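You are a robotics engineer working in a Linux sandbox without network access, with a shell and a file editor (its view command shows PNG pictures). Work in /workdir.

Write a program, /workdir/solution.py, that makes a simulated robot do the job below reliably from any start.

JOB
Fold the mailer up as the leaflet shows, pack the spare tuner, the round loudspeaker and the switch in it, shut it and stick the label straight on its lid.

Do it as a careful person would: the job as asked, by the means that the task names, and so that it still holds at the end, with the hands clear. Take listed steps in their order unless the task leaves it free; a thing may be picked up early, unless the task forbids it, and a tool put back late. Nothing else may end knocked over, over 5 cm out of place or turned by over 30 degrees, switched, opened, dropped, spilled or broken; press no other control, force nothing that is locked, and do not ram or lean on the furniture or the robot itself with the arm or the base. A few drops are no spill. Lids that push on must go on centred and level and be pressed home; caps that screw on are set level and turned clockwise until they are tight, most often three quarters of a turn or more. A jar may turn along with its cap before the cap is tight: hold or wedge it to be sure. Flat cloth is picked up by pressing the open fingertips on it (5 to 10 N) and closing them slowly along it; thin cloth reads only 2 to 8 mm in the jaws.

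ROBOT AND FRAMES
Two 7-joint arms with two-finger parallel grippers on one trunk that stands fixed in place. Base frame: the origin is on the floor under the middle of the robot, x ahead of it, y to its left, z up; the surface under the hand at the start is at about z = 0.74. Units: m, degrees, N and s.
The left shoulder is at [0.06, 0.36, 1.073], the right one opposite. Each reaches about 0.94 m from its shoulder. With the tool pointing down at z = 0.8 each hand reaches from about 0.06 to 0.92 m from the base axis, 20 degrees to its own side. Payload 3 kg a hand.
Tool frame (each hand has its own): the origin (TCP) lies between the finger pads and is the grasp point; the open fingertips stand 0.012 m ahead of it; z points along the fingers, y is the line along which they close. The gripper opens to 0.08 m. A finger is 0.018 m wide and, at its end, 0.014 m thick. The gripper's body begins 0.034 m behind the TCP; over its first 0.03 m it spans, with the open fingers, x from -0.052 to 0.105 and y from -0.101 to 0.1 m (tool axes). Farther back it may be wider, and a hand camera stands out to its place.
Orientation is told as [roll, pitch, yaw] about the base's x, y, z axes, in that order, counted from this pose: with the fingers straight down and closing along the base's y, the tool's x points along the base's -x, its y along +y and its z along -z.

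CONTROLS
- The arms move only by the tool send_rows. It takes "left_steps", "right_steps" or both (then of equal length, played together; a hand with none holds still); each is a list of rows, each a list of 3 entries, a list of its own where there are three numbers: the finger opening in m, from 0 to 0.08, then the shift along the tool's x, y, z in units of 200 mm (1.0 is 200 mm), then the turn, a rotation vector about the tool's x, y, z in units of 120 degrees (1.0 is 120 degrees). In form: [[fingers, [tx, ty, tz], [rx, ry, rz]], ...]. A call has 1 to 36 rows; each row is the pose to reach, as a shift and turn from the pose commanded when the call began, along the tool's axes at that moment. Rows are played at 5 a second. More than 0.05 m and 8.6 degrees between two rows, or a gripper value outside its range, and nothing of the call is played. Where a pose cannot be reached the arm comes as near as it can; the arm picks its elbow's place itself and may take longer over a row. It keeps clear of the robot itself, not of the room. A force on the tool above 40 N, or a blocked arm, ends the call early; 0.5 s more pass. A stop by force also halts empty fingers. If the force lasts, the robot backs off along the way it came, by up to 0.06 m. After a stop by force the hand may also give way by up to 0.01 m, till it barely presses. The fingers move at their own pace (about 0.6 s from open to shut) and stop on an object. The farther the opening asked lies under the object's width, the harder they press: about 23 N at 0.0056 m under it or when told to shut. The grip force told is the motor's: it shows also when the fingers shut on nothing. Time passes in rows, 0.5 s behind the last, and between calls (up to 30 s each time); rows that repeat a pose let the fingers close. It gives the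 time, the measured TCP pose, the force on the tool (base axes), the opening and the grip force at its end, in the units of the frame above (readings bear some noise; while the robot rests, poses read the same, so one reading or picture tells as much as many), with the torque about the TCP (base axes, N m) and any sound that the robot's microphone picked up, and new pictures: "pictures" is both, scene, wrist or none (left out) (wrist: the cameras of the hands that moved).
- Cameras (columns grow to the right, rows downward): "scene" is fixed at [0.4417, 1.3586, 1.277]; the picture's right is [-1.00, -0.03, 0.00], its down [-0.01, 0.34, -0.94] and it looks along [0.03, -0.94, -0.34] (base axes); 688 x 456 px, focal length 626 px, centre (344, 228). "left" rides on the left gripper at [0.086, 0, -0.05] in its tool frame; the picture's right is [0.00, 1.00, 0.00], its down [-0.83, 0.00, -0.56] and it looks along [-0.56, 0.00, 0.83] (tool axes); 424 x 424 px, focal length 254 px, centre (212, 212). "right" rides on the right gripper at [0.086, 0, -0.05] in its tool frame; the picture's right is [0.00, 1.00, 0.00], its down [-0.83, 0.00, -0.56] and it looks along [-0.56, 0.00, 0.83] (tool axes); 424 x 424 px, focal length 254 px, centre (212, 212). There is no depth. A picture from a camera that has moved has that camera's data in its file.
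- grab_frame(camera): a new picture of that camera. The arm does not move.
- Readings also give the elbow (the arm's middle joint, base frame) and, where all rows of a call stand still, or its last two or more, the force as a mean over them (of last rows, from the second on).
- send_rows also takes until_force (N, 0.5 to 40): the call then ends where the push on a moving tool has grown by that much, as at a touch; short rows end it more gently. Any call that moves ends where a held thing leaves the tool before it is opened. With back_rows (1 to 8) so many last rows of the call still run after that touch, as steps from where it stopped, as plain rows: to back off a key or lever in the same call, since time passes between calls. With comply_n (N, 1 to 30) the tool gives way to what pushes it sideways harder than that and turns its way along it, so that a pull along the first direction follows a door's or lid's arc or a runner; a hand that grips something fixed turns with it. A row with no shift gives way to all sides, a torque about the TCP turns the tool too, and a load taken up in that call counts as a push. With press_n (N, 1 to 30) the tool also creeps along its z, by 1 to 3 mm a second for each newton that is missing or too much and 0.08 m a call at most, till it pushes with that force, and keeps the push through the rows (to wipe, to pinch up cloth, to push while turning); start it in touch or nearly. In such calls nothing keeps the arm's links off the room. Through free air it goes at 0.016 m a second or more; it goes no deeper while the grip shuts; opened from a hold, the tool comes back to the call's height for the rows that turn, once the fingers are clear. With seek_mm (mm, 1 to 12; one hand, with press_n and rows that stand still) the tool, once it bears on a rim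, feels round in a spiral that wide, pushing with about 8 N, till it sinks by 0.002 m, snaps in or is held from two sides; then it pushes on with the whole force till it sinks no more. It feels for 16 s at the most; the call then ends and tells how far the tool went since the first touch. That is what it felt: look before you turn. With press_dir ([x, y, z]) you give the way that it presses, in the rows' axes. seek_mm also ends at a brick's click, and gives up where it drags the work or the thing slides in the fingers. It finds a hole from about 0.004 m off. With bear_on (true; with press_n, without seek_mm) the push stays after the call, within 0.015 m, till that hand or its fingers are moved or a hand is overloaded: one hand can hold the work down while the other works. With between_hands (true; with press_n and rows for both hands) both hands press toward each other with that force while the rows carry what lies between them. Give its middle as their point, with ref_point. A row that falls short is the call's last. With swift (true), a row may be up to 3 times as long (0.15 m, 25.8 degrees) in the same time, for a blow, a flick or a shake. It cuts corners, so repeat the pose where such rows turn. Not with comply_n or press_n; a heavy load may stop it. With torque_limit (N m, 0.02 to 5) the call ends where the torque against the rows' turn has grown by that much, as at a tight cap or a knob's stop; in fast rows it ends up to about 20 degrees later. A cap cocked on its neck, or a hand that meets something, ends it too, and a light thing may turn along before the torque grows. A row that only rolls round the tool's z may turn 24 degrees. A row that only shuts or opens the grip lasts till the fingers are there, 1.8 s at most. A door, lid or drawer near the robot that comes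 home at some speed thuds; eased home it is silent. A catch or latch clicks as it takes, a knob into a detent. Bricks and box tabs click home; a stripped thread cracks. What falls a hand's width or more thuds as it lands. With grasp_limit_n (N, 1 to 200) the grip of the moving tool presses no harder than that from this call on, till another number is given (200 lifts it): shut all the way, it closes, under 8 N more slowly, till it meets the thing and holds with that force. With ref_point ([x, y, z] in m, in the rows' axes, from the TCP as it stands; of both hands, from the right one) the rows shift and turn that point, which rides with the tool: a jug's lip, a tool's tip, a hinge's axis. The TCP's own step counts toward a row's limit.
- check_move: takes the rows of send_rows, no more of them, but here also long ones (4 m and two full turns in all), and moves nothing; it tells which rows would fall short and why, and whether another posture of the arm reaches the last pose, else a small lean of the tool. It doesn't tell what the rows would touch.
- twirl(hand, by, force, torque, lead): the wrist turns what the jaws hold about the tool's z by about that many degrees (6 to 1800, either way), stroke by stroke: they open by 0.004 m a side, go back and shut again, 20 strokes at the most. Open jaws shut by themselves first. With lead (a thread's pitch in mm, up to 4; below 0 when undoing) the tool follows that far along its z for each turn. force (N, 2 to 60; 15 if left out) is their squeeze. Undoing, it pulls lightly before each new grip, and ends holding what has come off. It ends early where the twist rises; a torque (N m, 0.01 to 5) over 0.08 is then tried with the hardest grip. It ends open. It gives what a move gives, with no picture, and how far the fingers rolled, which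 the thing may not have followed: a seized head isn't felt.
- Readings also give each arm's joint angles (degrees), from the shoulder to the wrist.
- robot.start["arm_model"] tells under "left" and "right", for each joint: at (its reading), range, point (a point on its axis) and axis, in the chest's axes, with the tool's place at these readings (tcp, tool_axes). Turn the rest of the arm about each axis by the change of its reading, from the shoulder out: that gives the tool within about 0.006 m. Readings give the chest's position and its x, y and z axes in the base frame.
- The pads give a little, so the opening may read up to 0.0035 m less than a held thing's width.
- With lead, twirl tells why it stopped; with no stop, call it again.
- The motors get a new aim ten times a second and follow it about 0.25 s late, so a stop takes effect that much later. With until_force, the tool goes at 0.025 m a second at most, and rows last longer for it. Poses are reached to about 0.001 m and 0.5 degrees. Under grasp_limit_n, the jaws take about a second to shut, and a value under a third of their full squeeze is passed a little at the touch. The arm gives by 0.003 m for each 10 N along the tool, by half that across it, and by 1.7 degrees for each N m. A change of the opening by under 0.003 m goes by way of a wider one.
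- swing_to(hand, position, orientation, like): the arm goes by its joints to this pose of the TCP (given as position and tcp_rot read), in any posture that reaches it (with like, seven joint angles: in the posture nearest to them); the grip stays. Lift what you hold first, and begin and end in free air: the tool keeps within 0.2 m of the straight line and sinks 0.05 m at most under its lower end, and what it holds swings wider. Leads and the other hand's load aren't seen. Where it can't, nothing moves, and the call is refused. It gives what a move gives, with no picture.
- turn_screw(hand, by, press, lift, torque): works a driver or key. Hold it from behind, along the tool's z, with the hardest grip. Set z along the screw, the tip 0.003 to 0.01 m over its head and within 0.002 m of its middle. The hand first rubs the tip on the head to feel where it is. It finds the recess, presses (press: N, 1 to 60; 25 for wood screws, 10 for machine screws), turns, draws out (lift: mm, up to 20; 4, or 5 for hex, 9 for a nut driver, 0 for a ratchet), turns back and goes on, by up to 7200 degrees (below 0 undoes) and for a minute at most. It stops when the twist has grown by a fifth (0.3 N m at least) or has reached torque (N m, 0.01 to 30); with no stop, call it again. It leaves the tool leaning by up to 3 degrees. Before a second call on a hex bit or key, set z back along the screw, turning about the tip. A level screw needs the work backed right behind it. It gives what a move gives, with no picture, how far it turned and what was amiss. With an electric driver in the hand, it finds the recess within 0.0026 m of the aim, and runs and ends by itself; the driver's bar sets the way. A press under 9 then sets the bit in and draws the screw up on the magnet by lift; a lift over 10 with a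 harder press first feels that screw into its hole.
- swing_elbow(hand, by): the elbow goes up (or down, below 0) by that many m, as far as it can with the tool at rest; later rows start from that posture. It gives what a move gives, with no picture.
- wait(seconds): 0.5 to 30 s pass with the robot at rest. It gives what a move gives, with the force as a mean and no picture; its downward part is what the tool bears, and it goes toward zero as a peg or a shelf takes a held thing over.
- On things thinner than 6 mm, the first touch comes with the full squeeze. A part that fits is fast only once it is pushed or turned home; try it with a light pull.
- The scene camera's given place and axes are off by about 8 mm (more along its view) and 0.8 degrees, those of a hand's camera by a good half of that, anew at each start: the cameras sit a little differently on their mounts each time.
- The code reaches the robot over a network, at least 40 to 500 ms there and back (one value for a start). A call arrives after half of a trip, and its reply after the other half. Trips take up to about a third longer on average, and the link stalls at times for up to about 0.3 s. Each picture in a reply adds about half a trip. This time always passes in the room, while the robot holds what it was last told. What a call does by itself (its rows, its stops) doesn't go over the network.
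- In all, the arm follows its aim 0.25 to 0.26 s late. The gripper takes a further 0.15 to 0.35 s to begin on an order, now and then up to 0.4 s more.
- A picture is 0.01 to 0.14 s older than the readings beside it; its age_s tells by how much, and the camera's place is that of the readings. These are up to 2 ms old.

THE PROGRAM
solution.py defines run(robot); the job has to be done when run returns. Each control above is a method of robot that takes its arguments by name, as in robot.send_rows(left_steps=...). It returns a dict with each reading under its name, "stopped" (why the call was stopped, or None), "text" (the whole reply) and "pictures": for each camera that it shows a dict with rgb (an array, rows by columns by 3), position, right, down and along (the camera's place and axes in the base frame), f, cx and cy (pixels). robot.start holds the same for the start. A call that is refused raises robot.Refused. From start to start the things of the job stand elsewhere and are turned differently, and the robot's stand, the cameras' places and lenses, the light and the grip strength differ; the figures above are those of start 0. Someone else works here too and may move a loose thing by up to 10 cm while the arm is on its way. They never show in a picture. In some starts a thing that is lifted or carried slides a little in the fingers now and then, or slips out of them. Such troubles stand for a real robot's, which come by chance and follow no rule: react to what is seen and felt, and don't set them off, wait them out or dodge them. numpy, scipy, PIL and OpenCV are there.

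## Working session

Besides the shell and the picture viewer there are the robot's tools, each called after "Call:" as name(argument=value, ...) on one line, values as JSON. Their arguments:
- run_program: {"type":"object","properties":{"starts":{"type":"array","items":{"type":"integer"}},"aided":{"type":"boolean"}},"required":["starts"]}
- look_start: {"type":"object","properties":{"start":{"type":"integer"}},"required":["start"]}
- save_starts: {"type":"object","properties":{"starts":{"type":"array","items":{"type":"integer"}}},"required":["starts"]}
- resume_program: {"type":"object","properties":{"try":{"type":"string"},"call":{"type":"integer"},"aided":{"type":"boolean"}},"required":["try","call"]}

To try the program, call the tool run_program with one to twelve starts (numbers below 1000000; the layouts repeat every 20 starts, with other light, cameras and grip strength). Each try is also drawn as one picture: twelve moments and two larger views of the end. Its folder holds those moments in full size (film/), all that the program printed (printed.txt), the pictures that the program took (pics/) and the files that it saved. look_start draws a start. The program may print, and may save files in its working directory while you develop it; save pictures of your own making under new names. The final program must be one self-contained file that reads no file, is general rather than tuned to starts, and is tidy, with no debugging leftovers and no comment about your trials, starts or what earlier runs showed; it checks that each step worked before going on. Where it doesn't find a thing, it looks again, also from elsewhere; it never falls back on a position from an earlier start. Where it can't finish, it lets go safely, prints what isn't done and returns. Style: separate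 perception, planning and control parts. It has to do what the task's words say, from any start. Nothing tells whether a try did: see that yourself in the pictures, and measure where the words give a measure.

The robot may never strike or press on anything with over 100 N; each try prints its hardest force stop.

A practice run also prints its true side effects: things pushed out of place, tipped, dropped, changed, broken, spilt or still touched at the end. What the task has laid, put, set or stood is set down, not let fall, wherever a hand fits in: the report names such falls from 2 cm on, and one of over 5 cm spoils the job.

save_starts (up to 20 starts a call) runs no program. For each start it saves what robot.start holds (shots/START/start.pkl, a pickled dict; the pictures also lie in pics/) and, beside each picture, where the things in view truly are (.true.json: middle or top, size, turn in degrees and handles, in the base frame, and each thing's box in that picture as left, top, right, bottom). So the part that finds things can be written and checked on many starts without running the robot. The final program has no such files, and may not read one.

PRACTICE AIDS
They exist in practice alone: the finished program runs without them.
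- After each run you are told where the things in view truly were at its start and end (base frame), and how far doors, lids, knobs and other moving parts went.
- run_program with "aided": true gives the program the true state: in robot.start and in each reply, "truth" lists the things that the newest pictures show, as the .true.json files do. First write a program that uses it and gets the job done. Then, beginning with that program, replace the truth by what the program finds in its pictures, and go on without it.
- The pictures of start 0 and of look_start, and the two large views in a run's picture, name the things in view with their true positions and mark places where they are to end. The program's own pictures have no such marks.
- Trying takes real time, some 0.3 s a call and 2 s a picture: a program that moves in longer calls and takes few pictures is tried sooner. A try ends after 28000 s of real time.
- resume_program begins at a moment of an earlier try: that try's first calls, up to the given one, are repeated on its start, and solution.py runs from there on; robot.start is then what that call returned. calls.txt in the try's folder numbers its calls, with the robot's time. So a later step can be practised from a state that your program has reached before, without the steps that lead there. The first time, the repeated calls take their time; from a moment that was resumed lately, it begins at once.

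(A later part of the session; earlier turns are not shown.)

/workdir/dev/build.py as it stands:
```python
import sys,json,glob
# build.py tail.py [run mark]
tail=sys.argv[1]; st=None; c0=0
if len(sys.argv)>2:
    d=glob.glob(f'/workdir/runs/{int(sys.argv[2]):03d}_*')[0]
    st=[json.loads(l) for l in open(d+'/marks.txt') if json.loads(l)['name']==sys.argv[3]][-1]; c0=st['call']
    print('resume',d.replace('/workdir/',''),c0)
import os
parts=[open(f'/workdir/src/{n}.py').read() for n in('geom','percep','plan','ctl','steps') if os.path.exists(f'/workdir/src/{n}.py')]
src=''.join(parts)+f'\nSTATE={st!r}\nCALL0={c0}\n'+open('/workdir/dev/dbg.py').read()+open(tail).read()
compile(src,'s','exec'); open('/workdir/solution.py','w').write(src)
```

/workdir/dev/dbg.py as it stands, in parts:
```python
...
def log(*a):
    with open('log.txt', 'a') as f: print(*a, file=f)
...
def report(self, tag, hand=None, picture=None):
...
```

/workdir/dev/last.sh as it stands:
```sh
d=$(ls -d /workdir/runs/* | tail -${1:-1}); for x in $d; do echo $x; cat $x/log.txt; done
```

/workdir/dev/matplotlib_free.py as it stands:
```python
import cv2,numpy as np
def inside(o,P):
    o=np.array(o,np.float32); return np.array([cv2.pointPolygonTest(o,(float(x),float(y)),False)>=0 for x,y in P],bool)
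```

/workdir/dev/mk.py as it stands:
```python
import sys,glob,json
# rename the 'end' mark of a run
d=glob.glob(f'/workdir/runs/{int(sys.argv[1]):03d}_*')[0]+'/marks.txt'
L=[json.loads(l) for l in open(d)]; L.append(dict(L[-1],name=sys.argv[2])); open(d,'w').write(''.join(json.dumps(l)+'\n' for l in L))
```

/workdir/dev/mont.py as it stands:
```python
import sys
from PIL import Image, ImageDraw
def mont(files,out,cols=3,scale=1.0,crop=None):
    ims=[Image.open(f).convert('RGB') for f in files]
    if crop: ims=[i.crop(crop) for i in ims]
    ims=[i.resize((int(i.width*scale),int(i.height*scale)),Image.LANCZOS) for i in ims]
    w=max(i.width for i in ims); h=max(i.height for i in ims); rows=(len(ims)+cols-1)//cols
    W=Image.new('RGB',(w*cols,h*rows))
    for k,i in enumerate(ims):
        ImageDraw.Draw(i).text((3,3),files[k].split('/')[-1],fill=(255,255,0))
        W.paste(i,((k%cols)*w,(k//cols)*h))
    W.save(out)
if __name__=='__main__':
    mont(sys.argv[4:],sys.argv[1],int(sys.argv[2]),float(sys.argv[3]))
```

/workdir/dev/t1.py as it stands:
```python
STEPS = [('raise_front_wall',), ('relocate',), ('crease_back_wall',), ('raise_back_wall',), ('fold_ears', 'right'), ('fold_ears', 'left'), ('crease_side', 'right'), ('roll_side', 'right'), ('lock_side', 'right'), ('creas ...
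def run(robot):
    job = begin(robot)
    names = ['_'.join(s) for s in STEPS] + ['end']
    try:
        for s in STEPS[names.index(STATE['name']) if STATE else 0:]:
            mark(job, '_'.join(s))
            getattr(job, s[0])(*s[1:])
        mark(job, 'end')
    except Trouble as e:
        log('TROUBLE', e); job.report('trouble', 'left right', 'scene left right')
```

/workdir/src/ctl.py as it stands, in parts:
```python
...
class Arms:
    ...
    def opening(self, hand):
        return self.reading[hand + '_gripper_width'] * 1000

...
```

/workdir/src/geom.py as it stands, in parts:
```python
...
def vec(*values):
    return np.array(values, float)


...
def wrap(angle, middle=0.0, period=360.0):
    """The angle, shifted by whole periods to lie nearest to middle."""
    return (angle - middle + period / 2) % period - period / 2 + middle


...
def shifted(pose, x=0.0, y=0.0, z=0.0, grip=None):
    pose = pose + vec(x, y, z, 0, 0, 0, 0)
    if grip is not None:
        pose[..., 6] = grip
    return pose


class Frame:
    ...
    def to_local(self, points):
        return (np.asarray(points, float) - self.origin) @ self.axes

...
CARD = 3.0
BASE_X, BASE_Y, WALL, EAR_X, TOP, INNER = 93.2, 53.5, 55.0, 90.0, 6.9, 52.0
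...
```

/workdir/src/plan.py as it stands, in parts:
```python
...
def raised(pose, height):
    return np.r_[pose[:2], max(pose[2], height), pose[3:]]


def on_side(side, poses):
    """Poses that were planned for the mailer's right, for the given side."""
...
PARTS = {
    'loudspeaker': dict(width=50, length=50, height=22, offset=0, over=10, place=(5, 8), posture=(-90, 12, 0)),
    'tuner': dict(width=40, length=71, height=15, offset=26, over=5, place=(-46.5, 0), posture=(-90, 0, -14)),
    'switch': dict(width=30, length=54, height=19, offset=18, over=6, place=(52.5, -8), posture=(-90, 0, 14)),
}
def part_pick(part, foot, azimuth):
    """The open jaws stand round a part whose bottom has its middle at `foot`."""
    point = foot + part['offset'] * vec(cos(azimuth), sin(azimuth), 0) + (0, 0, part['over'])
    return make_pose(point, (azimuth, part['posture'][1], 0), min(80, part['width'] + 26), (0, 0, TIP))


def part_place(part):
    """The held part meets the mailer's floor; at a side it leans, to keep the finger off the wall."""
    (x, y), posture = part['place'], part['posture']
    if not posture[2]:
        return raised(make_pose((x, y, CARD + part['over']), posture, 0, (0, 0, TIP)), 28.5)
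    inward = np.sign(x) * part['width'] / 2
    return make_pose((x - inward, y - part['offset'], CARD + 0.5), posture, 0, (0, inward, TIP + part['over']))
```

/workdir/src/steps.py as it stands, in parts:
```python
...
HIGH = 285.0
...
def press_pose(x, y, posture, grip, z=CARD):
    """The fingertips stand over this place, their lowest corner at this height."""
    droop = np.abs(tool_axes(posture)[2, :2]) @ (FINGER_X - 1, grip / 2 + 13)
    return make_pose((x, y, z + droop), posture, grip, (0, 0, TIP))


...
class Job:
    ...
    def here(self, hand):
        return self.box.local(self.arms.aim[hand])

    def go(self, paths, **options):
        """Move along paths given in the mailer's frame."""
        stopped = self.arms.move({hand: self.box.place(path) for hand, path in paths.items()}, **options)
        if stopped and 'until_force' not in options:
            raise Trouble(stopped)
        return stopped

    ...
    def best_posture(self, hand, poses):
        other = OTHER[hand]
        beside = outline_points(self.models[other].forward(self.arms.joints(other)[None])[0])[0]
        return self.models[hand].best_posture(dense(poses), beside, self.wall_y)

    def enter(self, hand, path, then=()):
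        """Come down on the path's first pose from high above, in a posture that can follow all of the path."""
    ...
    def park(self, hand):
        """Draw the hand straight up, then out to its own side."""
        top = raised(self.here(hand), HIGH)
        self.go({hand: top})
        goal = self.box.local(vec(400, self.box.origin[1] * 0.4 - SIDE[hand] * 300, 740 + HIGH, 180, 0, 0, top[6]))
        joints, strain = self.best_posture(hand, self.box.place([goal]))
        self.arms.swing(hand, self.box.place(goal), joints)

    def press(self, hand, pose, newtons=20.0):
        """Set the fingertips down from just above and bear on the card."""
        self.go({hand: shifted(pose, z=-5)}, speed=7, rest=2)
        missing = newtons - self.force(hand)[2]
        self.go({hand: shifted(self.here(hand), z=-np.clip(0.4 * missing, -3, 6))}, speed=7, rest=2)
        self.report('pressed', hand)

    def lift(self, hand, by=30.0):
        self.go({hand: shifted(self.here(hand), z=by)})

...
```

```bash
cd /workdir; ls view pics | head -60; ls runs/040_start16 runs/040_start16/pics | head -50; cat dev/clear.py dev/dry.py; cat shots/16/pics/*scene.true.json | head -c 5000
```

```text
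pics:

view:
a.png
m.png
m2.png
maps.png
scenes0.png
scenes12.png
scenes18.png
scenes6.png
runs/040_start16:
calls.txt
film
film.png
log.txt
marks.txt
pics
printed.txt
solution.py

runs/040_start16/pics:
279_left.json
279_left.png
280_scene.json
280_scene.png
import sys; sys.path.insert(0,'/workdir/src')
from geom import *
from matplotlib_free import inside
np.set_printoptions(precision=1,suppress=True,linewidth=200)
def hand_boxes(g):
    B={}
    for s,n in((1,'f+'),(-1,'f-')):
        for k,(z0,z1,t) in enumerate(((-8,12,14),(-22,-8,20),(-36,-22,26))):
            y=sorted((s*g/2,s*(g/2+t))); B[n+str(k)]=(-9,9,y[0],y[1],z0,z1)
    B['palm']=(-18,18,-101,101,-60,-34); B['palm2']=(-24,24,-103,103,-100,-60); B['palm3']=(-32,32,-45,45,-125,-60)
    B['xbox']=(-52,-18,-17,17,-75,-36); B['cam']=(70,105,-16,16,-70,-34); B['strut']=(45,75,-8,8,-80,-55); B['strut2']=(20,50,-8,8,-92,-68)
    return B
def sdf(P,b):
    lo=np.array(b[::2]);hi=np.array(b[1::2]); q=np.maximum(lo-P,P-hi)
def capsules(pose,shoulder):
    R=tool_axes(pose[3:6]); p=pose[:3]; z=R[:,2]
    C={'wrist':(p-z*140,p-z*215,46)}
    if shoulder is not None:
        w=p-z*207; d=np.array(shoulder)-w; d[2]+=150; d-=z*(d@z); d/=np.linalg.norm(d)
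        C['link6']=(w,w+d*88,58)
    return C
def capd(P,c):
    a,b,r=c; t=np.clip((P-a)@(b-a)/((b-a)@(b-a)),0,1); return np.linalg.norm(P-a-t[:,None]*(b-a),axis=1)-r
_S={}
def samples(n):
    if n not in _S:
        o=np.array(PANELS[n][3],float); X,Y=np.meshgrid(np.arange(o[:,0].min(),o[:,0].max(),5),np.arange(o[:,1].min(),o[:,1].max(),5)); P=np.c_[X.ravel(),Y.ravel()]; P=P[inside(o,P)]
        E=np.vstack([np.linspace(a,b,int(np.linalg.norm(a-b)/3)+2) for a,b in zip(o,np.roll(o,1,0))]); P=np.vstack([P,E]); _S[n]=np.c_[P,np.full(len(P),1.5)]
    return _S[n]
def card(angles,skip=()): return {n:panel_points(n,angles,samples(n)) for n in PANELS if n not in skip}
def hand_dist(pose,P,shoulder=None):
    L=(P-pose[:3])@tool_axes(pose[3:6]); D={k:sdf(L,b).min() for k,b in hand_boxes(pose[6]).items()}
    D.update({k:capd(P,c).min() for k,c in capsules(pose,shoulder).items()}); return D
def hand_pts(pose):
    out=[]
    for b in hand_boxes(pose[6]).values():
        G=np.stack(np.meshgrid(*[span(b[2*i],b[2*i+1],10) for i in range(3)]),-1).reshape(-1,3); out.append(G)
    return np.vstack(out)@tool_axes(pose[3:6]).T+pose[:3]
def vs_card(pose,angles,lim=8,skip=(),C=None):
    out=[]
    for n,P in (C or card(angles,skip)).items():
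        D=hand_dist(pose,P); F={k:v for k,v in D.items() if k[0]=='f'}; O={k:v for k,v in D.items() if k[0]!='f'}
        for E in(F,O):
            k=min(E,key=E.get)
            if E[k]-1.5<lim: out.append(f'{n}/{k}:{E[k]-1.5:.0f}')
    z=hand_pts(pose)[:,2].min()
    if z<lim: out.append(f'table:{z:.0f}')
    return out
def shoulders(xb=400,yb=0): return {'left':vec(-360+yb,60-xb,333),'right':vec(360+yb,60-xb,333)}
def vs_hand(L,R,S=shoulders()):
    D={'L:'+k:v for k,v in hand_dist(L,hand_pts(R),S['left']).items()}
    D.update({'R:'+k:v for k,v in hand_dist(R,hand_pts(L),S['right']).items()})
    for k,(a,b,r) in capsules(L,S['left']).items():
        for j,c in capsules(R,S['right']).items(): D[k+'-'+j]=capd(np.linspace(a,b,12),c).min()-r
    k=min(D,key=D.get); return f'{k}:{D[k]:.0f}'
import sys,os,inspect; sys.path.insert(0,'/workdir/dev')
import clear as K, numpy as np, pickle
from scipy.spatial.transform import Rotation
G={}; os.chdir('/tmp'); exec(compile(open('/workdir/solution.py').read(),'/workdir/solution.py','exec'),G)
from maps import things
os.chdir('/workdir'); s=int(sys.argv[1]) if len(sys.argv)>1 else 16
st=pickle.load(open(f'shots/{s}/start.pkl','rb')); st['truth']=list(things(s).values()); os.chdir('/tmp')
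class Fake:
    start=st
JOB=[None]; A=G['Arms']
def move(self,paths,speed=200.,spin=35.,rest=0,**o):
    job=JOB[0]; paths={h:np.atleast_2d(np.array(p,float)) for h,p in paths.items()}
    rows=self.rows(paths,min(speed,100),min(spin,25)); who=[f for f in inspect.stack()[1:] if f.function not in('go','travel','lift','press','clear','enter','hop','park')][0]
    C=K.card(job.angles); ALL=np.vstack(list(C.values())); hits={}; n=len(next(iter(rows.values())))
    S={h:job.box.to_local((*G['SHOULDER'][h],1073)) for h in G['HANDS']}
    for i in sorted(set(range(0,n,max(1,n//25)))|{n-1}):
        P={h:job.box.local(rows[h][i] if h in rows else self.aim[h]) for h in G['HANDS']}
        k,v=K.vs_hand(P['left'],P['right'],S).rsplit(':',1)
        if float(v)<30: hits['hands '+k]=min(hits.get('hands '+k,99),float(v))
        for h in rows:
            d=rows[h][i][3]-G['wrist_middle'](h,rows[h][i][:3])
            if who.function=='drag' or min(K.hand_dist(P[h],ALL).values())>6: continue
            for t in K.vs_card(P[h],None,4,C=C):
                k,v=t.rsplit(':',1)
                if k=='table' and float(v)>-5: continue
                if '/f' in k:
                    if speed<150 or who.code_context[0].count('grip='): continue
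                    k=k[:-2]
                k=h[0]+' '+k; hits[k]=min(hits.get(k,99),float(v))
    if hits: print(f'{who.function}:{who.code_context[0].strip()[:50]}',{k:int(v) for k,v in hits.items()})
    for h in rows:
        q=Q[h][None]; m=job.models[h]
        for p in rows[h][::2]+rows[h][-1:]:
            q,pts,J,e=m.approach(q,p,2); mg=np.minimum(q-m.limits[:,0],m.limits[:,1]-q).min()
            if mg<3: print('   JOINT LIMIT',who.function,h,q.round()); break
        Q[h]=q[0]; self.aim[h]=rows[h][-1].copy()
Q={h:np.array(st[h+'_joint angles']) for h in G['HANDS']}
def swing(self,h,p,q): Q[h]=q; self.aim[h]=np.r_[p[:6],self.aim[h][6]]
A.swing=swing; A.joints=lambda s,h:Q[h]; G['log']=print
A.move=move; A.wait=lambda *a:None; A.look=lambda *a:None; A.pose=(lambda old:lambda s,h: s.aim[h].copy() if h in s.aim else old(s,h))(A.pose)
A.force=lambda s,h: np.array([0,0,20.]); A.opening=lambda s,h: max(2.7,min(s.aim[h][6],80)) if h in s.aim else 80
G['Job'].report=lambda *a,**k:None; G['mark']=lambda j,n:print('==',n); G['Job'].locate=lambda *a,**k:None
b=G['begin']; tb=G['true_box']
def begin(r): JOB[0]=b(r); return JOB[0]
G['true_box']=lambda:JOB[0].box if JOB[0] else tb()
G['begin']=begin; G['run'](Fake())
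{"time_s": 0.0, "things": [{"name": "mailer", "centre": [0.436, -0.097, 0.741], "size": [0.186, 0.107, 0.003], "yaw": -15.0, "tilt": 0, "foot_top_z": [0.74, 0.743], "box": [335, 255, 431, 286]}, {"name": "spare tuner", "centre": [0.423, 0.311, 0.753], "size": [0.04, 0.071, 0.015], "yaw": -158.0, "tilt": 0, "foot_top_z": [0.746, 0.761], "box": [325, 343, 354, 372]}, {"name": "mailer inside", "top": [0.437, -0.093, 0.743], "size": [0.142, 0.08], "yaw": -15.0}, {"name": "round loudspeaker", "centre": [0.495, 0.346, 0.757], "size": [0.05, 0.05, 0.022], "yaw": 112.0, "tilt": 0, "foot_top_z": [0.746, 0.768], "box": [273, 348, 305, 373]}, {"name": "switch", "centre": [0.569, 0.377, 0.755], "size": [0.054, 0.03, 0.019], "yaw": 112.0, "tilt": 0, "foot_top_z": [0.746, 0.765], "box": [227, 349, 248, 374]}, {"name": "label", "centre": [0.436, -0.42, 0.815], "size": [0.08, 0.066, 0.0], "yaw": -99.0, "tilt": 0, "foot_top_z": [0.815, 0.816], "box": [391, 194, 424, 204]}, {"name": "mailer right outer wall", "centre": [0.553, -0.127, 0.741], "moves": "turns", "axis": [-0.25, -0.97, 0.0], "pivot": [0.526, -0.12, 0.741], "now": -0.0, "shut_open": [90.0, 0.0], "box": [313, 251, 357, 270]}, {"name": "mailer right wall top", "centre": [0.583, -0.135, 0.741], "moves": "turns", "axis": [-0.25, -0.97, 0.0], "pivot": [0.579, -0.134, 0.741], "now": 0.0, "shut_open": [90.0, 0.0], "box": [312, 251, 336, 266]}, {"name": "mailer right front ear", "centre": [0.525, -0.203, 0.741], "handles": [[0.544, -0.203, 0.741]], "moves": "turns", "axis": [-0.25, -0.97, 0.0], "pivot": [0.502, -0.199, 0.741], "now": -0.0, "shut_open": [90.0, 0.0], "box": [342, 247, 369, 255]}, {"name": "mailer right inner wall", "centre": [0.612, -0.143, 0.741], "handles": [[0.631, -0.148, 0.741]], "moves": "turns", "axis": [-0.25,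 -0.97, 0.0], "pivot": [0.586, -0.136, 0.741], "now": 0.0, "shut_open": [90.0, 0.0], "box": [293, 248, 333, 265]}, {"name": "mailer right back ear", "centre": [0.566, -0.048, 0.741], "handles": [[0.582, -0.057, 0.741]], "moves": "turns", "axis": [-0.25, -0.97, 0.0], "pivot": [0.543, -0.041, 0.741], "now": 0.0, "shut_open": [90.0, 0.0], "box": [308, 267, 335, 279]}, {"name": "mailer front wall", "centre": [0.415, -0.175, 0.741], "moves": "turns", "axis": [-0.97, 0.25, 0.0], "pivot": [0.422, -0.149, 0.741], "now": 0.0, "shut_open": [90.0, 0.0], "box": [360, 248, 440, 268]}, {"name": "mailer back wall", "centre": [0.456, -0.018, 0.741], "moves": "turns", "axis": [0.97, -0.25, 0.0], "pivot": [0.449, -0.045, 0.741], "now": -0.0, "shut_open": [90.0, 0.0], "box": [322, 270, 410, 296]}, {"name": "order board", "centre": [0.495, 0.346, 0.743], "size": [0.15, 0.24, 0.006], "yaw": 112.0, "tilt": 0, "foot_top_z": [0.74, 0.746], "box": [209, 338, 371, 401]}, {"name": "mailer right lid wing", "centre": [0.575, 0.033, 0.741], "handles": [[0.596, 0.04, 0.741]], "moves": "turns", "axis": [-0.25, -0.97, 0.0], "pivot": [0.555, 0.036, 0.741], "now": 0.0, "shut_open": [90.0, 0.0], "box": [286, 279, 324, 296]}, {"name": "mailer tuck flap", "centre": [0.496, 0.132, 0.741], "handles": [[0.5, 0.147, 0.741]], "moves": "turns", "axis": [0.97, -0.25, 0.0], "pivot": [0.489, 0.108, 0.741], "now": -0.0, "shut_open": [90.0, 0.0], "box": [291, 298, 369, 323]}]}
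```

```bash
cd /workdir; cat runs/040_start16/log.txt; cat runs/040_start16/printed.txt | tail -20; ls runs/040_start16/film; python dev/mont.py view/m.png 2 1.3 runs/040_start16/pics/279_left.png runs/040_start16/pics/280_scene.png
```

```text
== lock_side_left call 216
[221] (143, 34) l:[-78.3  -0.4  39.1] F[-0.4  0.9  2.9] g34.4 r:[ 227.7 -105.1  284.5] F[ 0.2 -0.1  0.4] g39.7 | d(0.5,0.5,-0.4) z-0 t0 bw=88 fw=90 lbe?=93 lfe=91 liw=43 low=89 lwt=98 rbe?=90 rfe?=90 riw=99 row=90 rwt=80
[222] (31, 28) l:[-83.5  -1.5  30.3] F[-0.1 -0.2  0.6] g28.9 M[  10. -140.    0.] G3.6 | d(-1.0,0.6,-0.3) z-0 t0 bw=87.9 fw=89.8 lfe=89.8 liw=62.1 low=89.0 lwt=97.9 riw=98.8 row=89.6 rwt=80.3
  # 223 stopped in row 7 (left hand): the held thing left the tool; the commanded pose is now the measured one
[223] (24, 20) l:[-86.3  -2.1  32.4] F[-0.   0.1  0.1] g19.9 M[20. -0.  0.] G0.1 | d(0.8,0.5,-0.2) z-0 t0 bw=87.9 fw=89.8 lfe=89.4 liw=98.9 low=89.2 lwt=73.4 riw=98.8 row=89.6 rwt=80.3
  # 224 stopped in row 7 (left hand): the held thing left the tool; the commanded pose is now the measured one
[224] (16, 12) l:[-90.7  -1.9  33.8] F[0.4 0.2 1.4] g26.8 M[10. 20. 10.] G0.1 | d(-1.2,1.2,-0.0) z-0 t0 bw=87.9 fw=89.8 lfe=89.5 liw=108.4 low=89.8 lwt=69.8 riw=98.8 row=89.6 rwt=80.3
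[225] (0, 32) l:[-89.4  -2.1  34. ] F[-1.5  0.2  4.2] g12.3 M[ -30. -290.  -20.] G13.7 | d(-0.4,1.5,0.4) z-0 t0 bw=87.9 fw=89.8 lfe=90.0 liw=106.5 low=90.4 lwt=73.7 riw=98.8 row=89.6 rwt=80.3
  # 226 heard: click, click
[226] (0, 29) l:[-89.   -1.6  32.8] F[-1.  -1.6  8. ] g12.7 M[  10. -130.   10.] G6.3 | d(0.4,1.6,0.3) z-0 t0 bw=87.9 fw=89.8 lfe=90.0 liw=100.4 low=90.4 lwt=80.0 riw=98.8 row=89.6 rwt=80.3
[227] (0, 24) l:[-88.4  -1.2  27.4] F[0.5 0.2 6.4] g12.8 M[  10. -110.   10.] G4.9 | d(1.1,1.6,0.2) z-0 t0 bw=87.9 fw=89.8 lfe=90.0 liw=99.6 low=90.4 lwt=80.8 riw=98.8 row=89.6 rwt=80.3
[228] (0, 21) l:[-88.4  -1.3  25.3] F[-0.6 -0.5  9.4] g12.8 M[-80. -80. -60.] G4.5 | d(1.1,1.6,0.2) z-0 t0 bw=87.9 fw=89.8 lfe=90.0 liw=99.5 low=90.4 lwt=80.9 riw=98.8 row=89.6 rwt=80.3
[229] (0, 18) l:[-88.4  -1.2  25.2] F[-0.3 -3.2 15.2] g13.2 M[-160.  -20.    0.] G4.8 | d(1.1,1.6,0.2) z-0 t0 bw=87.9 fw=89.8 lfe=90.0 liw=99.3 low=90.4 lwt=81.1 riw=98.8 row=89.6 rwt=80.3
[230] ('opened', 2) l:[-88.7  -1.1  25.2] F[-0.1 -0.2  0.4] g24.0 M[-50.  10.  10.] G0.1 | d(0.9,1.8,0.0) z-0 t0 bw=87.9 fw=89.8 lfe=89.5 liw=98.1 low=89.5 lwt=81.1 riw=98.8 row=89.6 rwt=80.3
[232] open l:[-91.1  -1.5  77.2] F[ 0.2 -0.6 -0.2] g24.0 M[20. 10. 30.] G0.0 r:[ 227.7 -104.9  284.4] F[-0.4  0.6 -1. ] g39.7 M[-20.  10.  30.] G0.1 | d(0.9,1.6,-0.1) z-0 t0 bw=87.9 fw=89.8 lfe=89.5 liw=98.1 low=89.5 lwt=81.1 riw=98.8 rwt=80.3
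[233] free l:[-91.1  -1.5  77.2] F[ 0.2 -0.6 -0.2] g24.0 M[20. 10. 30.] G0.0 r:[ 227.7 -104.9  284.4] F[-0.4  0.6 -1. ] g39.7 M[-20.  10.  30.] G0.1 | d(0.9,1.6,-0.1) z-0 t0 bw=87.9 fw=89.8 lfe=89.5 liw=98.1 low=89.5 lwt=81.1 rwt=80.3
== end call 233
00_542s.png
01_542s.png
02_571s.png
03_571s.png
04_571s.png
05_571s.png
06_575s.png
07_575s.png
08_575s.png
09_575s.png
10_575s.png
11_575s.png
```

View /workdir/view/m.png

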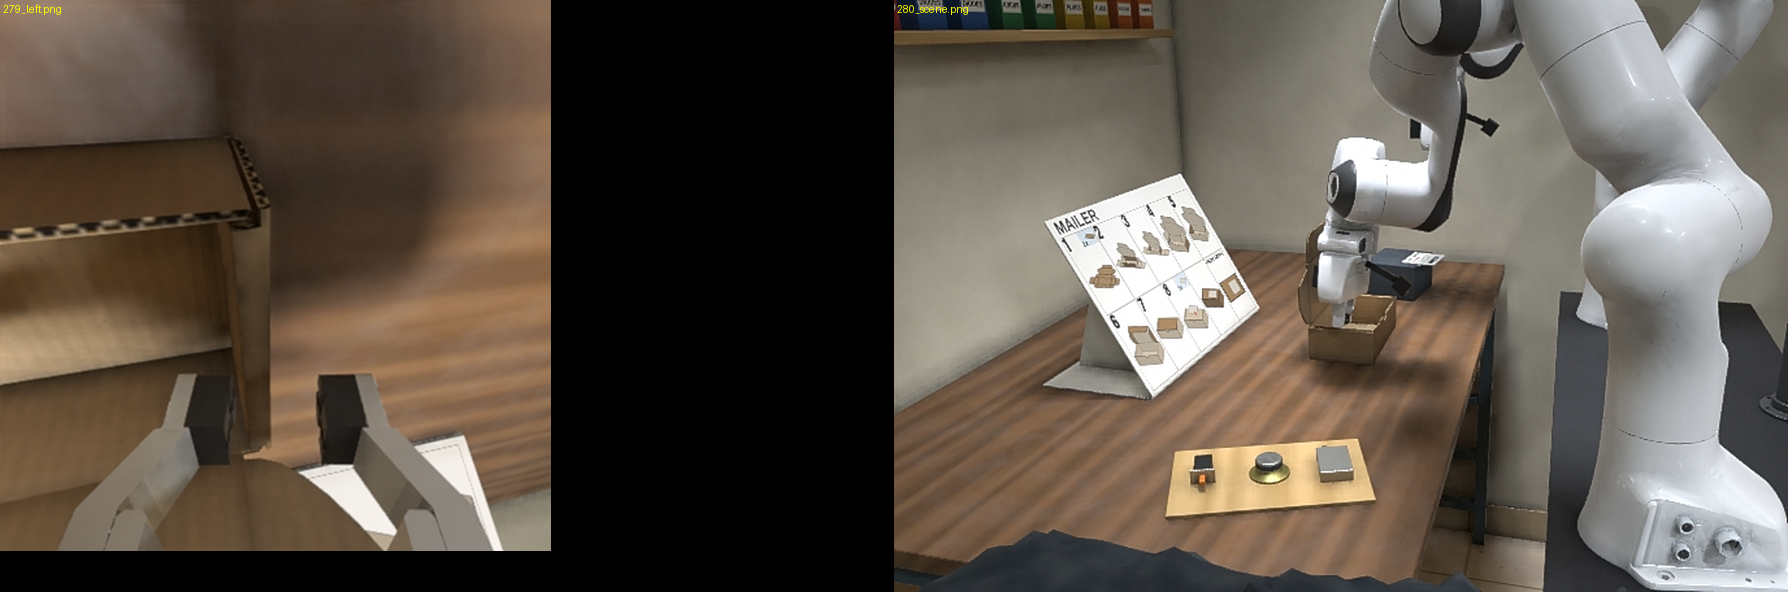

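View /workdir/runs/040_start16/film.png

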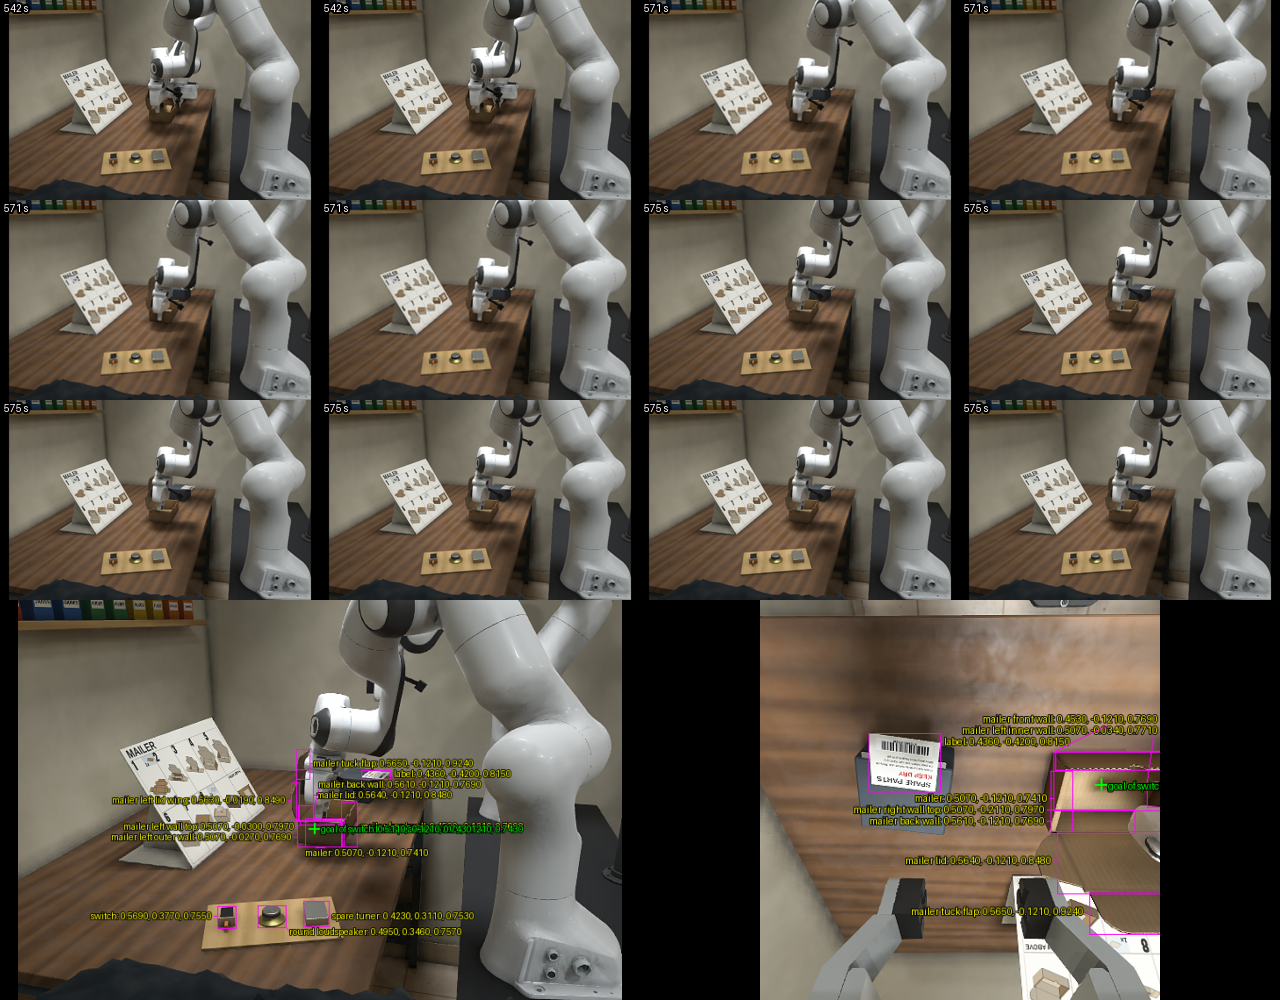

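```bash
cd /workdir; cat >> src/steps.py <<'E'

    def seat(self, side):
        pose = on_side(side, press_pose(BASE_X - 6, -14, (-90, 0, 0), 0, WALL + CARD + 1))
        self.enter(side, [shifted(pose, z=6)])
        self.press(side, pose, 24)
        self.lift(side, 40)
        self.report('seated', side, 'scene')
        self.park(side)

    def pack(self, name):
        part, hand = PARTS[name], 'left'
        foot, yaw = true_part(name)
        foot, yaw = self.box.to_local(foot), yaw - self.box.yaw
        place = part_place(part)
        options = []
        for azimuth in (yaw, yaw + 180):
            pick = part_pick(part, foot, azimuth)
            place[6] = pick[6]
            carry = [raised(pick, 130), np.r_[-230, -40, 130, place[3:]], raised(place, 110), place]
            options.append((self.best_posture(hand, self.box.place([raised(pick, HIGH), pick, *carry]))[1], pick, carry))
        _, pick, carry = min(options, key=lambda option: option[0])
        log('strains', [o[0] for o in options])
        self.enter(hand, [shifted(pick, z=30), pick], self.box.place(carry))
        self.go({hand: pick}, speed=60, rest=1)
        self.report('round', hand, hand)
        self.go({hand: shifted(pick, grip=0)}, rest=3)
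        self.report('held', hand)
        carry = shifted(np.array(carry), grip=0)
        self.go({hand: carry[:-1]})
        self.report('above', hand, hand)
        self.go({hand: shifted(carry[-1], z=6)}, speed=80)
        self.go({hand: carry[-1]}, speed=10, rest=2)
        self.report('down', hand, hand)
        self.go({hand: shifted(carry[-1], grip=self.arms.opening(hand) + 6)}, rest=3)
        self.go({hand: shifted(self.here(hand), z=90)}, speed=80)
        self.report('left', hand, hand)
        foot, yaw = true_part(name)
        log('   lies', self.box.to_local(foot), wrap(yaw - self.box.yaw, 0, 180))
E
cat >> dev/dbg.py <<'E'
def true_part(name):
    t = [v for k, v in TRUTH.items() if k.endswith(name)][0]
    return vec(t['centre'][0] * 1000, t['centre'][1] * 1000, t['foot_top_z'][0] * 1000), t['yaw'] + (90 if name == 'tuner' else 0)
E
python - <<'E'
s=open('/workdir/dev/t1.py').read()
s=s.replace("('lock_side', 'left')]","('lock_side', 'left'), ('seat', 'left'), ('seat', 'right'), ('pack', 'loudspeaker'), ('pack', 'tuner'), ('pack', 'switch')]")
open('/workdir/dev/t1.py','w').write(s)
E
python dev/mk.py 40 seat_left; python dev/build.py dev/t1.py 40 seat_left; python dev/dry.py 16
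```

```text
resume runs/040_start16 233
== seat_left
   posture left [  9.  11.  34. 114.  -7.  57.  47.] strain 4.0 [0.  0.  3.7 0.  0.  0.1 0.1 0. ]
== seat_right
   posture right [ 19. -12.  -0. 139.  -0.  53.  19.] strain 0.1 [0. 0. 0. 0. 0. 0. 0. 0.]
== pack_loudspeaker
strains [np.float64(0.8450085255739754), np.float64(8.343995642710595)]
   posture left [-105.   61.  109.  143.  -51.   67.  -30.] strain 0.8 [0.  0.1 0.  0.  0.3 0.1 0.3 0. ]
pack:self.go({hand: carry[-1]}, speed=10, rest=2) {'l left outer wall/palm': 0, 'l left wall top/palm': 0, 'l left inner wall/palm': 0, 'l right outer wall/palm': 0, 'l right wall top/palm': 0, 'l right inner wall/palm': 0}
pack:self.go({hand: shifted(carry[-1], grip=self.arms.o {'l left outer wall/palm': 0, 'l left wall top/palm': 0, 'l left inner wall/palm': 0, 'l right outer wall/palm': 0, 'l right wall top/palm': 0, 'l right inner wall/palm': 0}
   lies [-466.8  -12.2    6. ] 22.07398792289473
== pack_tuner
strains [np.float64(8.090989582455137), np.float64(1.3785779119770945)]
   posture left [-104.   73.  118.  151.  -58.   88.  -17.] strain 1.4 [0.2 0.  0.  0.  0.8 0.  0.3 0. ]
   lies [-431.8  -84.2    6. ] 22.073987922894744
== pack_switch
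strains [np.float64(0.7982466796957494), np.float64(2.528360415129561)]
   posture left [-94.  43. 100. 128. -46.  69. -39.] strain 0.8 [0.  0.1 0.1 0.  0.2 0.1 0.3 0. ]
   lies [-497.9   61.7    6. ] 22.07398792289473
== end
```

Call:
resume_program(try="runs/040_start16", call=233, aided=true)

```text
start 16: the program ran to its end; ended at 677 s after 60 calls; force stops 0; side effects: none; picture: runs/041_start16/film.png
truly, at the start (base frame, m): mailer middle [0.436, -0.097, 0.741], turned -15.0 degrees; spare tuner middle [0.423, 0.311, 0.753], turned -158.0 degrees; mailer inside top [0.437, -0.093, 0.743], turned -15.0 degrees; round loudspeaker middle [0.495, 0.346, 0.757], turned 112.0 degrees; switch middle [0.569, 0.377, 0.755], turned 112.0 degrees; label middle [0.436, -0.42, 0.815], turned -99.0 degrees; mailer right outer wall middle [0.553, -0.127, 0.741], turned to -0.0 degrees (shut 90.0, open 0.0); mailer right wall top middle [0.583, -0.135, 0.741], turned to 0.0 degrees (shut 90.0, open 0.0); mailer right front ear middle [0.525, -0.203, 0.741], turned to -0.0 degrees (shut 90.0, open 0.0); mailer right inner wall middle [0.612, -0.143, 0.741], turned to 0.0 degrees (shut 90.0, open 0.0); mailer right back ear middle [0.566, -0.048, 0.741], turned to 0.0 degrees (shut 90.0, open 0.0); mailer front wall middle [0.415, -0.175, 0.741], turned to 0.0 degrees (shut 90.0, open 0.0); mailer back wall middle [0.456, -0.018, 0.741], turned to -0.0 degrees (shut 90.0, open 0.0); order board middle [0.495, 0.346, 0.743], turned 112.0 degrees; mailer right lid wing middle [0.575, 0.033, 0.741], turned to 0.0 degrees (shut 90.0, open 0.0); mailer tuck flap middle [0.496, 0.132, 0.741], turned to -0.0 degrees (shut 90.0, open 0.0)
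truly, at the end (base frame, m): mailer middle [0.506, -0.12, 0.741], turned -90.0 degrees; spare tuner middle [0.509, -0.076, 0.75], turned -90.0 degrees; mailer inside top [0.51, -0.12, 0.743], turned -90.0 degrees; round loudspeaker middle [0.514, -0.125, 0.754], turned -180.0 degrees; switch middle [0.503, -0.173, 0.752], turned 179.0 degrees; label middle [0.436, -0.42, 0.815], turned -99.0 degrees; mailer right wall top middle [0.506, -0.21, 0.797], turned to 87.0 degrees (shut 90.0, open 0.0); mailer right inner wall middle [0.506, -0.207, 0.77], turned to 92.2 degrees (shut 90.0, open 0.0); mailer lid middle [0.563, -0.12, 0.848], turned to 0.4 degrees (shut 90.0, open 0.0); mailer right lid wing middle [0.563, -0.222, 0.849], turned to 0.7 degrees (shut 90.0, open 0.0); mailer right outer wall middle [0.506, -0.214, 0.769], turned to 89.5 degrees (shut 90.0, open 0.0); mailer front wall middle [0.452, -0.12, 0.769], turned to 89.8 degrees (shut 90.0, open 0.0); mailer tuck flap middle [0.565, -0.12, 0.924], turned to 1.1 degrees (shut 90.0, open 0.0); mailer back wall middle [0.561, -0.12, 0.769], turned to 87.9 degrees (shut 90.0, open 0.0); mailer left wall top middle [0.506, -0.03, 0.797], turned to 90.4 degrees (shut 90.0, open 0.0); mailer left inner wall middle [0.506, -0.034, 0.769], turned to 88.8 degrees (shut 90.0, open 0.0)
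truly, parts that move: mailer right outer wall turns from 90 (shut) to 0 (open) degrees: -0 at the start, -0 to 90.4 on the way, 89.5 at the end; mailer right wall top turns from 90 (shut) to 0 (open) degrees: 0 at the start, 0 to 88.2 on the way, 87 at the end; mailer right front ear turns from 90 (shut) to 0 (open) degrees: -0 at the start, -0 to -0 on the way, -0 at the end; mailer right inner wall turns from 90 (shut) to 0 (open) degrees: 0 at the start, 0 to 98.8 on the way, 92.2 at the end; mailer right back ear turns from 90 (shut) to 0 (open) degrees: 0 at the start, 0 to 0 on the way, 0 at the end; mailer front wall turns from 90 (shut) to 0 (open) degrees: 0 at the start, 0 to 89.9 on the way, 89.8 at the end; mailer back wall turns from 90 (shut) to 0 (open) degrees: -0 at the start, -0 to 87.9 on the way, 87.9 at the end; mailer right lid wing turns from 90 (shut) to 0 (open) degrees: 0 at the start, 0 to 0.7 on the way, 0.7 at the end
```

```bash
cd /workdir; sh dev/last.sh; ls runs/041*/pics/*.png
```

```text
/workdir/runs/041_start16
== seat_left call 233
   posture left [  9.  11.  35. 114.  -7.  57.  47.] strain 0.2 [0.  0.  0.  0.  0.  0.1 0.1 0. ]
[238] pressed l:[-85.4 -14.2  69.6] F[-2.9 -5.6 19.2] g0.0 | d(-0.0,0.1,-0.1) z-0 t0 bw=88 fw=90 lbe?=93 lfe=90 liw=89 low=90 lwt=92 rbe?=90 rfe?=90 riw=99 row?=90 rwt=80
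[240] seated l:[-87.1 -15.  101.2] F[ 0.5 -0.3  0.9] g0.0 | d(-0.9,-0.1,0.2) z-0 t0 bw=88 fw=90 lbe?=93 lfe=90 liw=89 low=90 lwt=90 rbe?=90 rfe?=90 riw=99 row?=90 rwt=80
== seat_right call 242
   posture right [ 19. -12.  -0. 139.  -0.  53.  19.] strain 0.1 [0. 0. 0. 0. 0. 0. 0. 0.]
[247] pressed r:[ 86.5 -14.   70.1] F[-0.3 -5.  21.7] g0.0 | d(-0.9,-0.0,0.3) z-0 t0 bw=88 fw=90 lbe?=93 lfe=90 liw=89 low=90 lwt=90 rbe?=90 rfe?=90 riw=92 row=90 rwt=88
[249] seated r:[ 86.9 -14.  100.4] F[0.6 0.9 0.5] g0.0 | d(-0.8,-0.5,0.1) z-0 t0 bw=88 fw=90 lbe?=93 lfe=90 liw=89 low?=90 lwt=90 rbe?=90 rfe?=90 riw=92 row=90 rwt=87
== pack_loudspeaker call 251
strains [np.float64(0.8450397897105772), np.float64(8.340172711249638)]
   posture left [-105.   61.  109.  143.  -51.   67.  -30.] strain 0.8 [0.  0.1 0.  0.  0.3 0.1 0.3 0. ]
[256] round l:[-468.4  -13.    28.4] F[-0.6 -0.7  0.3] g76.3 | d(-0.8,-0.4,0.0) z-0 t0 bw=88 fw=90 lbe?=93 lfe?=90 liw?=89 low=90 lwt?=90 rbe?=90 rfe?=90 riw=92 row=90 rwt=87
[257] held l:[-468.5  -13.    28.4] F[ 0.   0.2 -0. ] g33.1 | d(-0.8,-0.4,0.0) z-0 t0 bw=88 fw=90 lbe?=93 lfe?=90 liw?=89 low=90 lwt?=90 rbe?=90 rfe?=90 riw=92 row=90 rwt=87
[259] above l:[  4.    6.4 108.4] F[-0.3 -0.3 -0.6] g33.1 | d(-0.8,-0.4,0.0) z-0 t0 bw=88 fw=90 lbe?=93 lfe?=90 liw?=89 low?=90 lwt=90 rbe?=90 rfe?=90 riw=92 row=90 rwt=87
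[262] down l:[ 5.5  5.6 27.7] F[-0.1  0.2 -0.5] g33.1 | d(-0.8,-0.5,0.1) z-0 t0 bw=88 fw=90 lbe?=93 lfe?=90 liw=89 low=90 lwt=90 rbe?=90 rfe?=90 riw=92 row=90 rwt=87
[265] left l:[  5.2   5.1 118. ] F[-0.1  0.6 -0.3] g39.0 | d(-0.8,-0.4,0.0) z-0 t0 bw=88 fw=90 lbe?=93 lfe?=90 liw?=89 low?=90 lwt=90 rbe?=90 rfe?=90 riw=92 row=90 rwt=87
   lies [4.1 7.4 3. ] -89.92601207710526
== pack_tuner call 265
strains [np.float64(8.164862937827102), np.float64(1.378709454356311)]
   posture left [-104.   73.  118.  151.  -58.   88.  -17.] strain 1.4 [0.2 0.  0.  0.  0.8 0.  0.3 0. ]
[270] round l:[-456.6  -93.4   24.1] F[-0.4  0.1 -0.1] g66.1 | d(-0.8,-0.4,0.0) z-0 t0 bw=88 fw=90 lbe?=93 lfe?=90 liw?=89 low=90 lwt?=90 rbe?=90 rfe?=90 riw=92 row=90 rwt=87
[271] held l:[-456.6  -93.3   24.1] F[-0.1 -0.2 -0.1] g39.3 | d(-0.8,-0.4,0.0) z-0 t0 bw=88 fw=90 lbe?=93 lfe?=90 liw?=89 low=90 lwt?=90 rbe?=90 rfe?=90 riw=92 row=90 rwt=87
[273] above l:[-41.6 -24.  108.3] F[-0.   0.3 -1.2] g39.3 | d(-0.9,-0.3,0.2) z-0 t0 bw=88 fw=90 lbe?=93 lfe?=90 liw=89 low=90 lwt=90 rbe?=90 rfe?=90 riw=92 row?=90 rwt=87
[276] down l:[-42.5 -24.4  25.4] F[-0.1 -0.1  0. ] g39.3 | d(-0.9,-0.5,0.1) z-0 t0 bw=88 fw=90 lbe?=93 lfe?=90 liw=89 low=90 lwt=90 rbe?=90 rfe?=90 riw=92 row=90 rwt=87
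[279] left l:[-42.8 -24.2 116.4] F[ 0.  -0.6 -0.2] g45.5 | d(-0.9,-0.3,0.2) z-0 t0 bw=88 fw=90 lbe?=93 lfe?=90 liw=89 low=90 lwt=90 rbe?=90 rfe?=90 riw=92 row?=90 rwt=87
   lies [-44.9   2.3   3. ] -89.92601207710527
== pack_switch call 279
strains [np.float64(0.7990240641014891), np.float64(2.5303789950282933)]
   posture left [-94.  43. 100. 128. -46.  69. -39.] strain 0.8 [0.  0.1 0.1 0.  0.2 0.1 0.3 0. ]
[284] round l:[-515.6   55.3   24.8] F[-0.   0.7 -0.4] g56.3 | d(-0.9,-0.3,-0.1) z-0 t0 bw=88 fw=90 lbe?=93 lfe?=90 liw?=89 low?=90 lwt=90 rbe?=90 rfe?=90 riw=92 row=90 rwt=87
[285] held l:[-515.7   55.2   25. ] F[-0.  -0.1  0.3] g4.9 | d(-0.9,-0.3,-0.1) z-0 t0 bw=88 fw=90 lbe?=93 lfe?=90 liw?=89 low?=90 lwt=90 rbe?=90 rfe?=90 riw=92 row=90 rwt=87
[287] above l:[ 46.2 -24.  110.7] F[-0.9  0.4 -0.1] g4.9 | d(-0.9,-0.3,-0.1) z-0 t0 bw=88 fw=90 lbe?=93 lfe?=90 liw=89 low?=90 lwt=90 rbe?=90 rfe?=90 riw=92 row=90 rwt=87
[290] down l:[ 48.4 -26.1  26. ] F[-0.   0.1 -0.2] g4.9 | d(-0.9,-0.5,0.1) z-0 t0 bw=88 fw=90 lbe?=93 lfe?=90 liw=89 low=90 lwt=90 rbe?=90 rfe?=90 riw=92 row=90 rwt=87
[293] left l:[ 48.1 -26.7 115. ] F[ 0.6  0.  -0.6] g11.0 | d(-0.9,-0.3,-0.1) z-0 t0 bw=88 fw=90 lbe?=93 lfe?=90 liw=89 low?=90 lwt=90 rbe?=90 rfe?=90 riw=92 row=90 rwt=87
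   lies [52.1 -3.6  3. ] 89.07398792289473
== end call 293
runs/041_start16/pics/281_scene.png
runs/041_start16/pics/288_scene.png
runs/041_start16/pics/297_scene.png
runs/041_start16/pics/304_left.png
runs/041_start16/pics/307_left.png
runs/041_start16/pics/310_left.png
runs/041_start16/pics/313_left.png
runs/041_start16/pics/319_left.png
runs/041_start16/pics/322_left.png
runs/041_start16/pics/325_left.png
runs/041_start16/pics/328_left.png
runs/041_start16/pics/333_left.png
runs/041_start16/pics/337_left.png
runs/041_start16/pics/340_left.png
runs/041_start16/pics/343_left.png
```

```bash
cd /workdir; P=runs/041_start16/pics; python dev/mont.py view/m.png 4 1.0 $P/304_left.png $P/307_left.png $P/310_left.png $P/319_left.png $P/333_left.png $P/337_left.png $P/340_left.png $P/343_left.png
```

```text
(no output)
```

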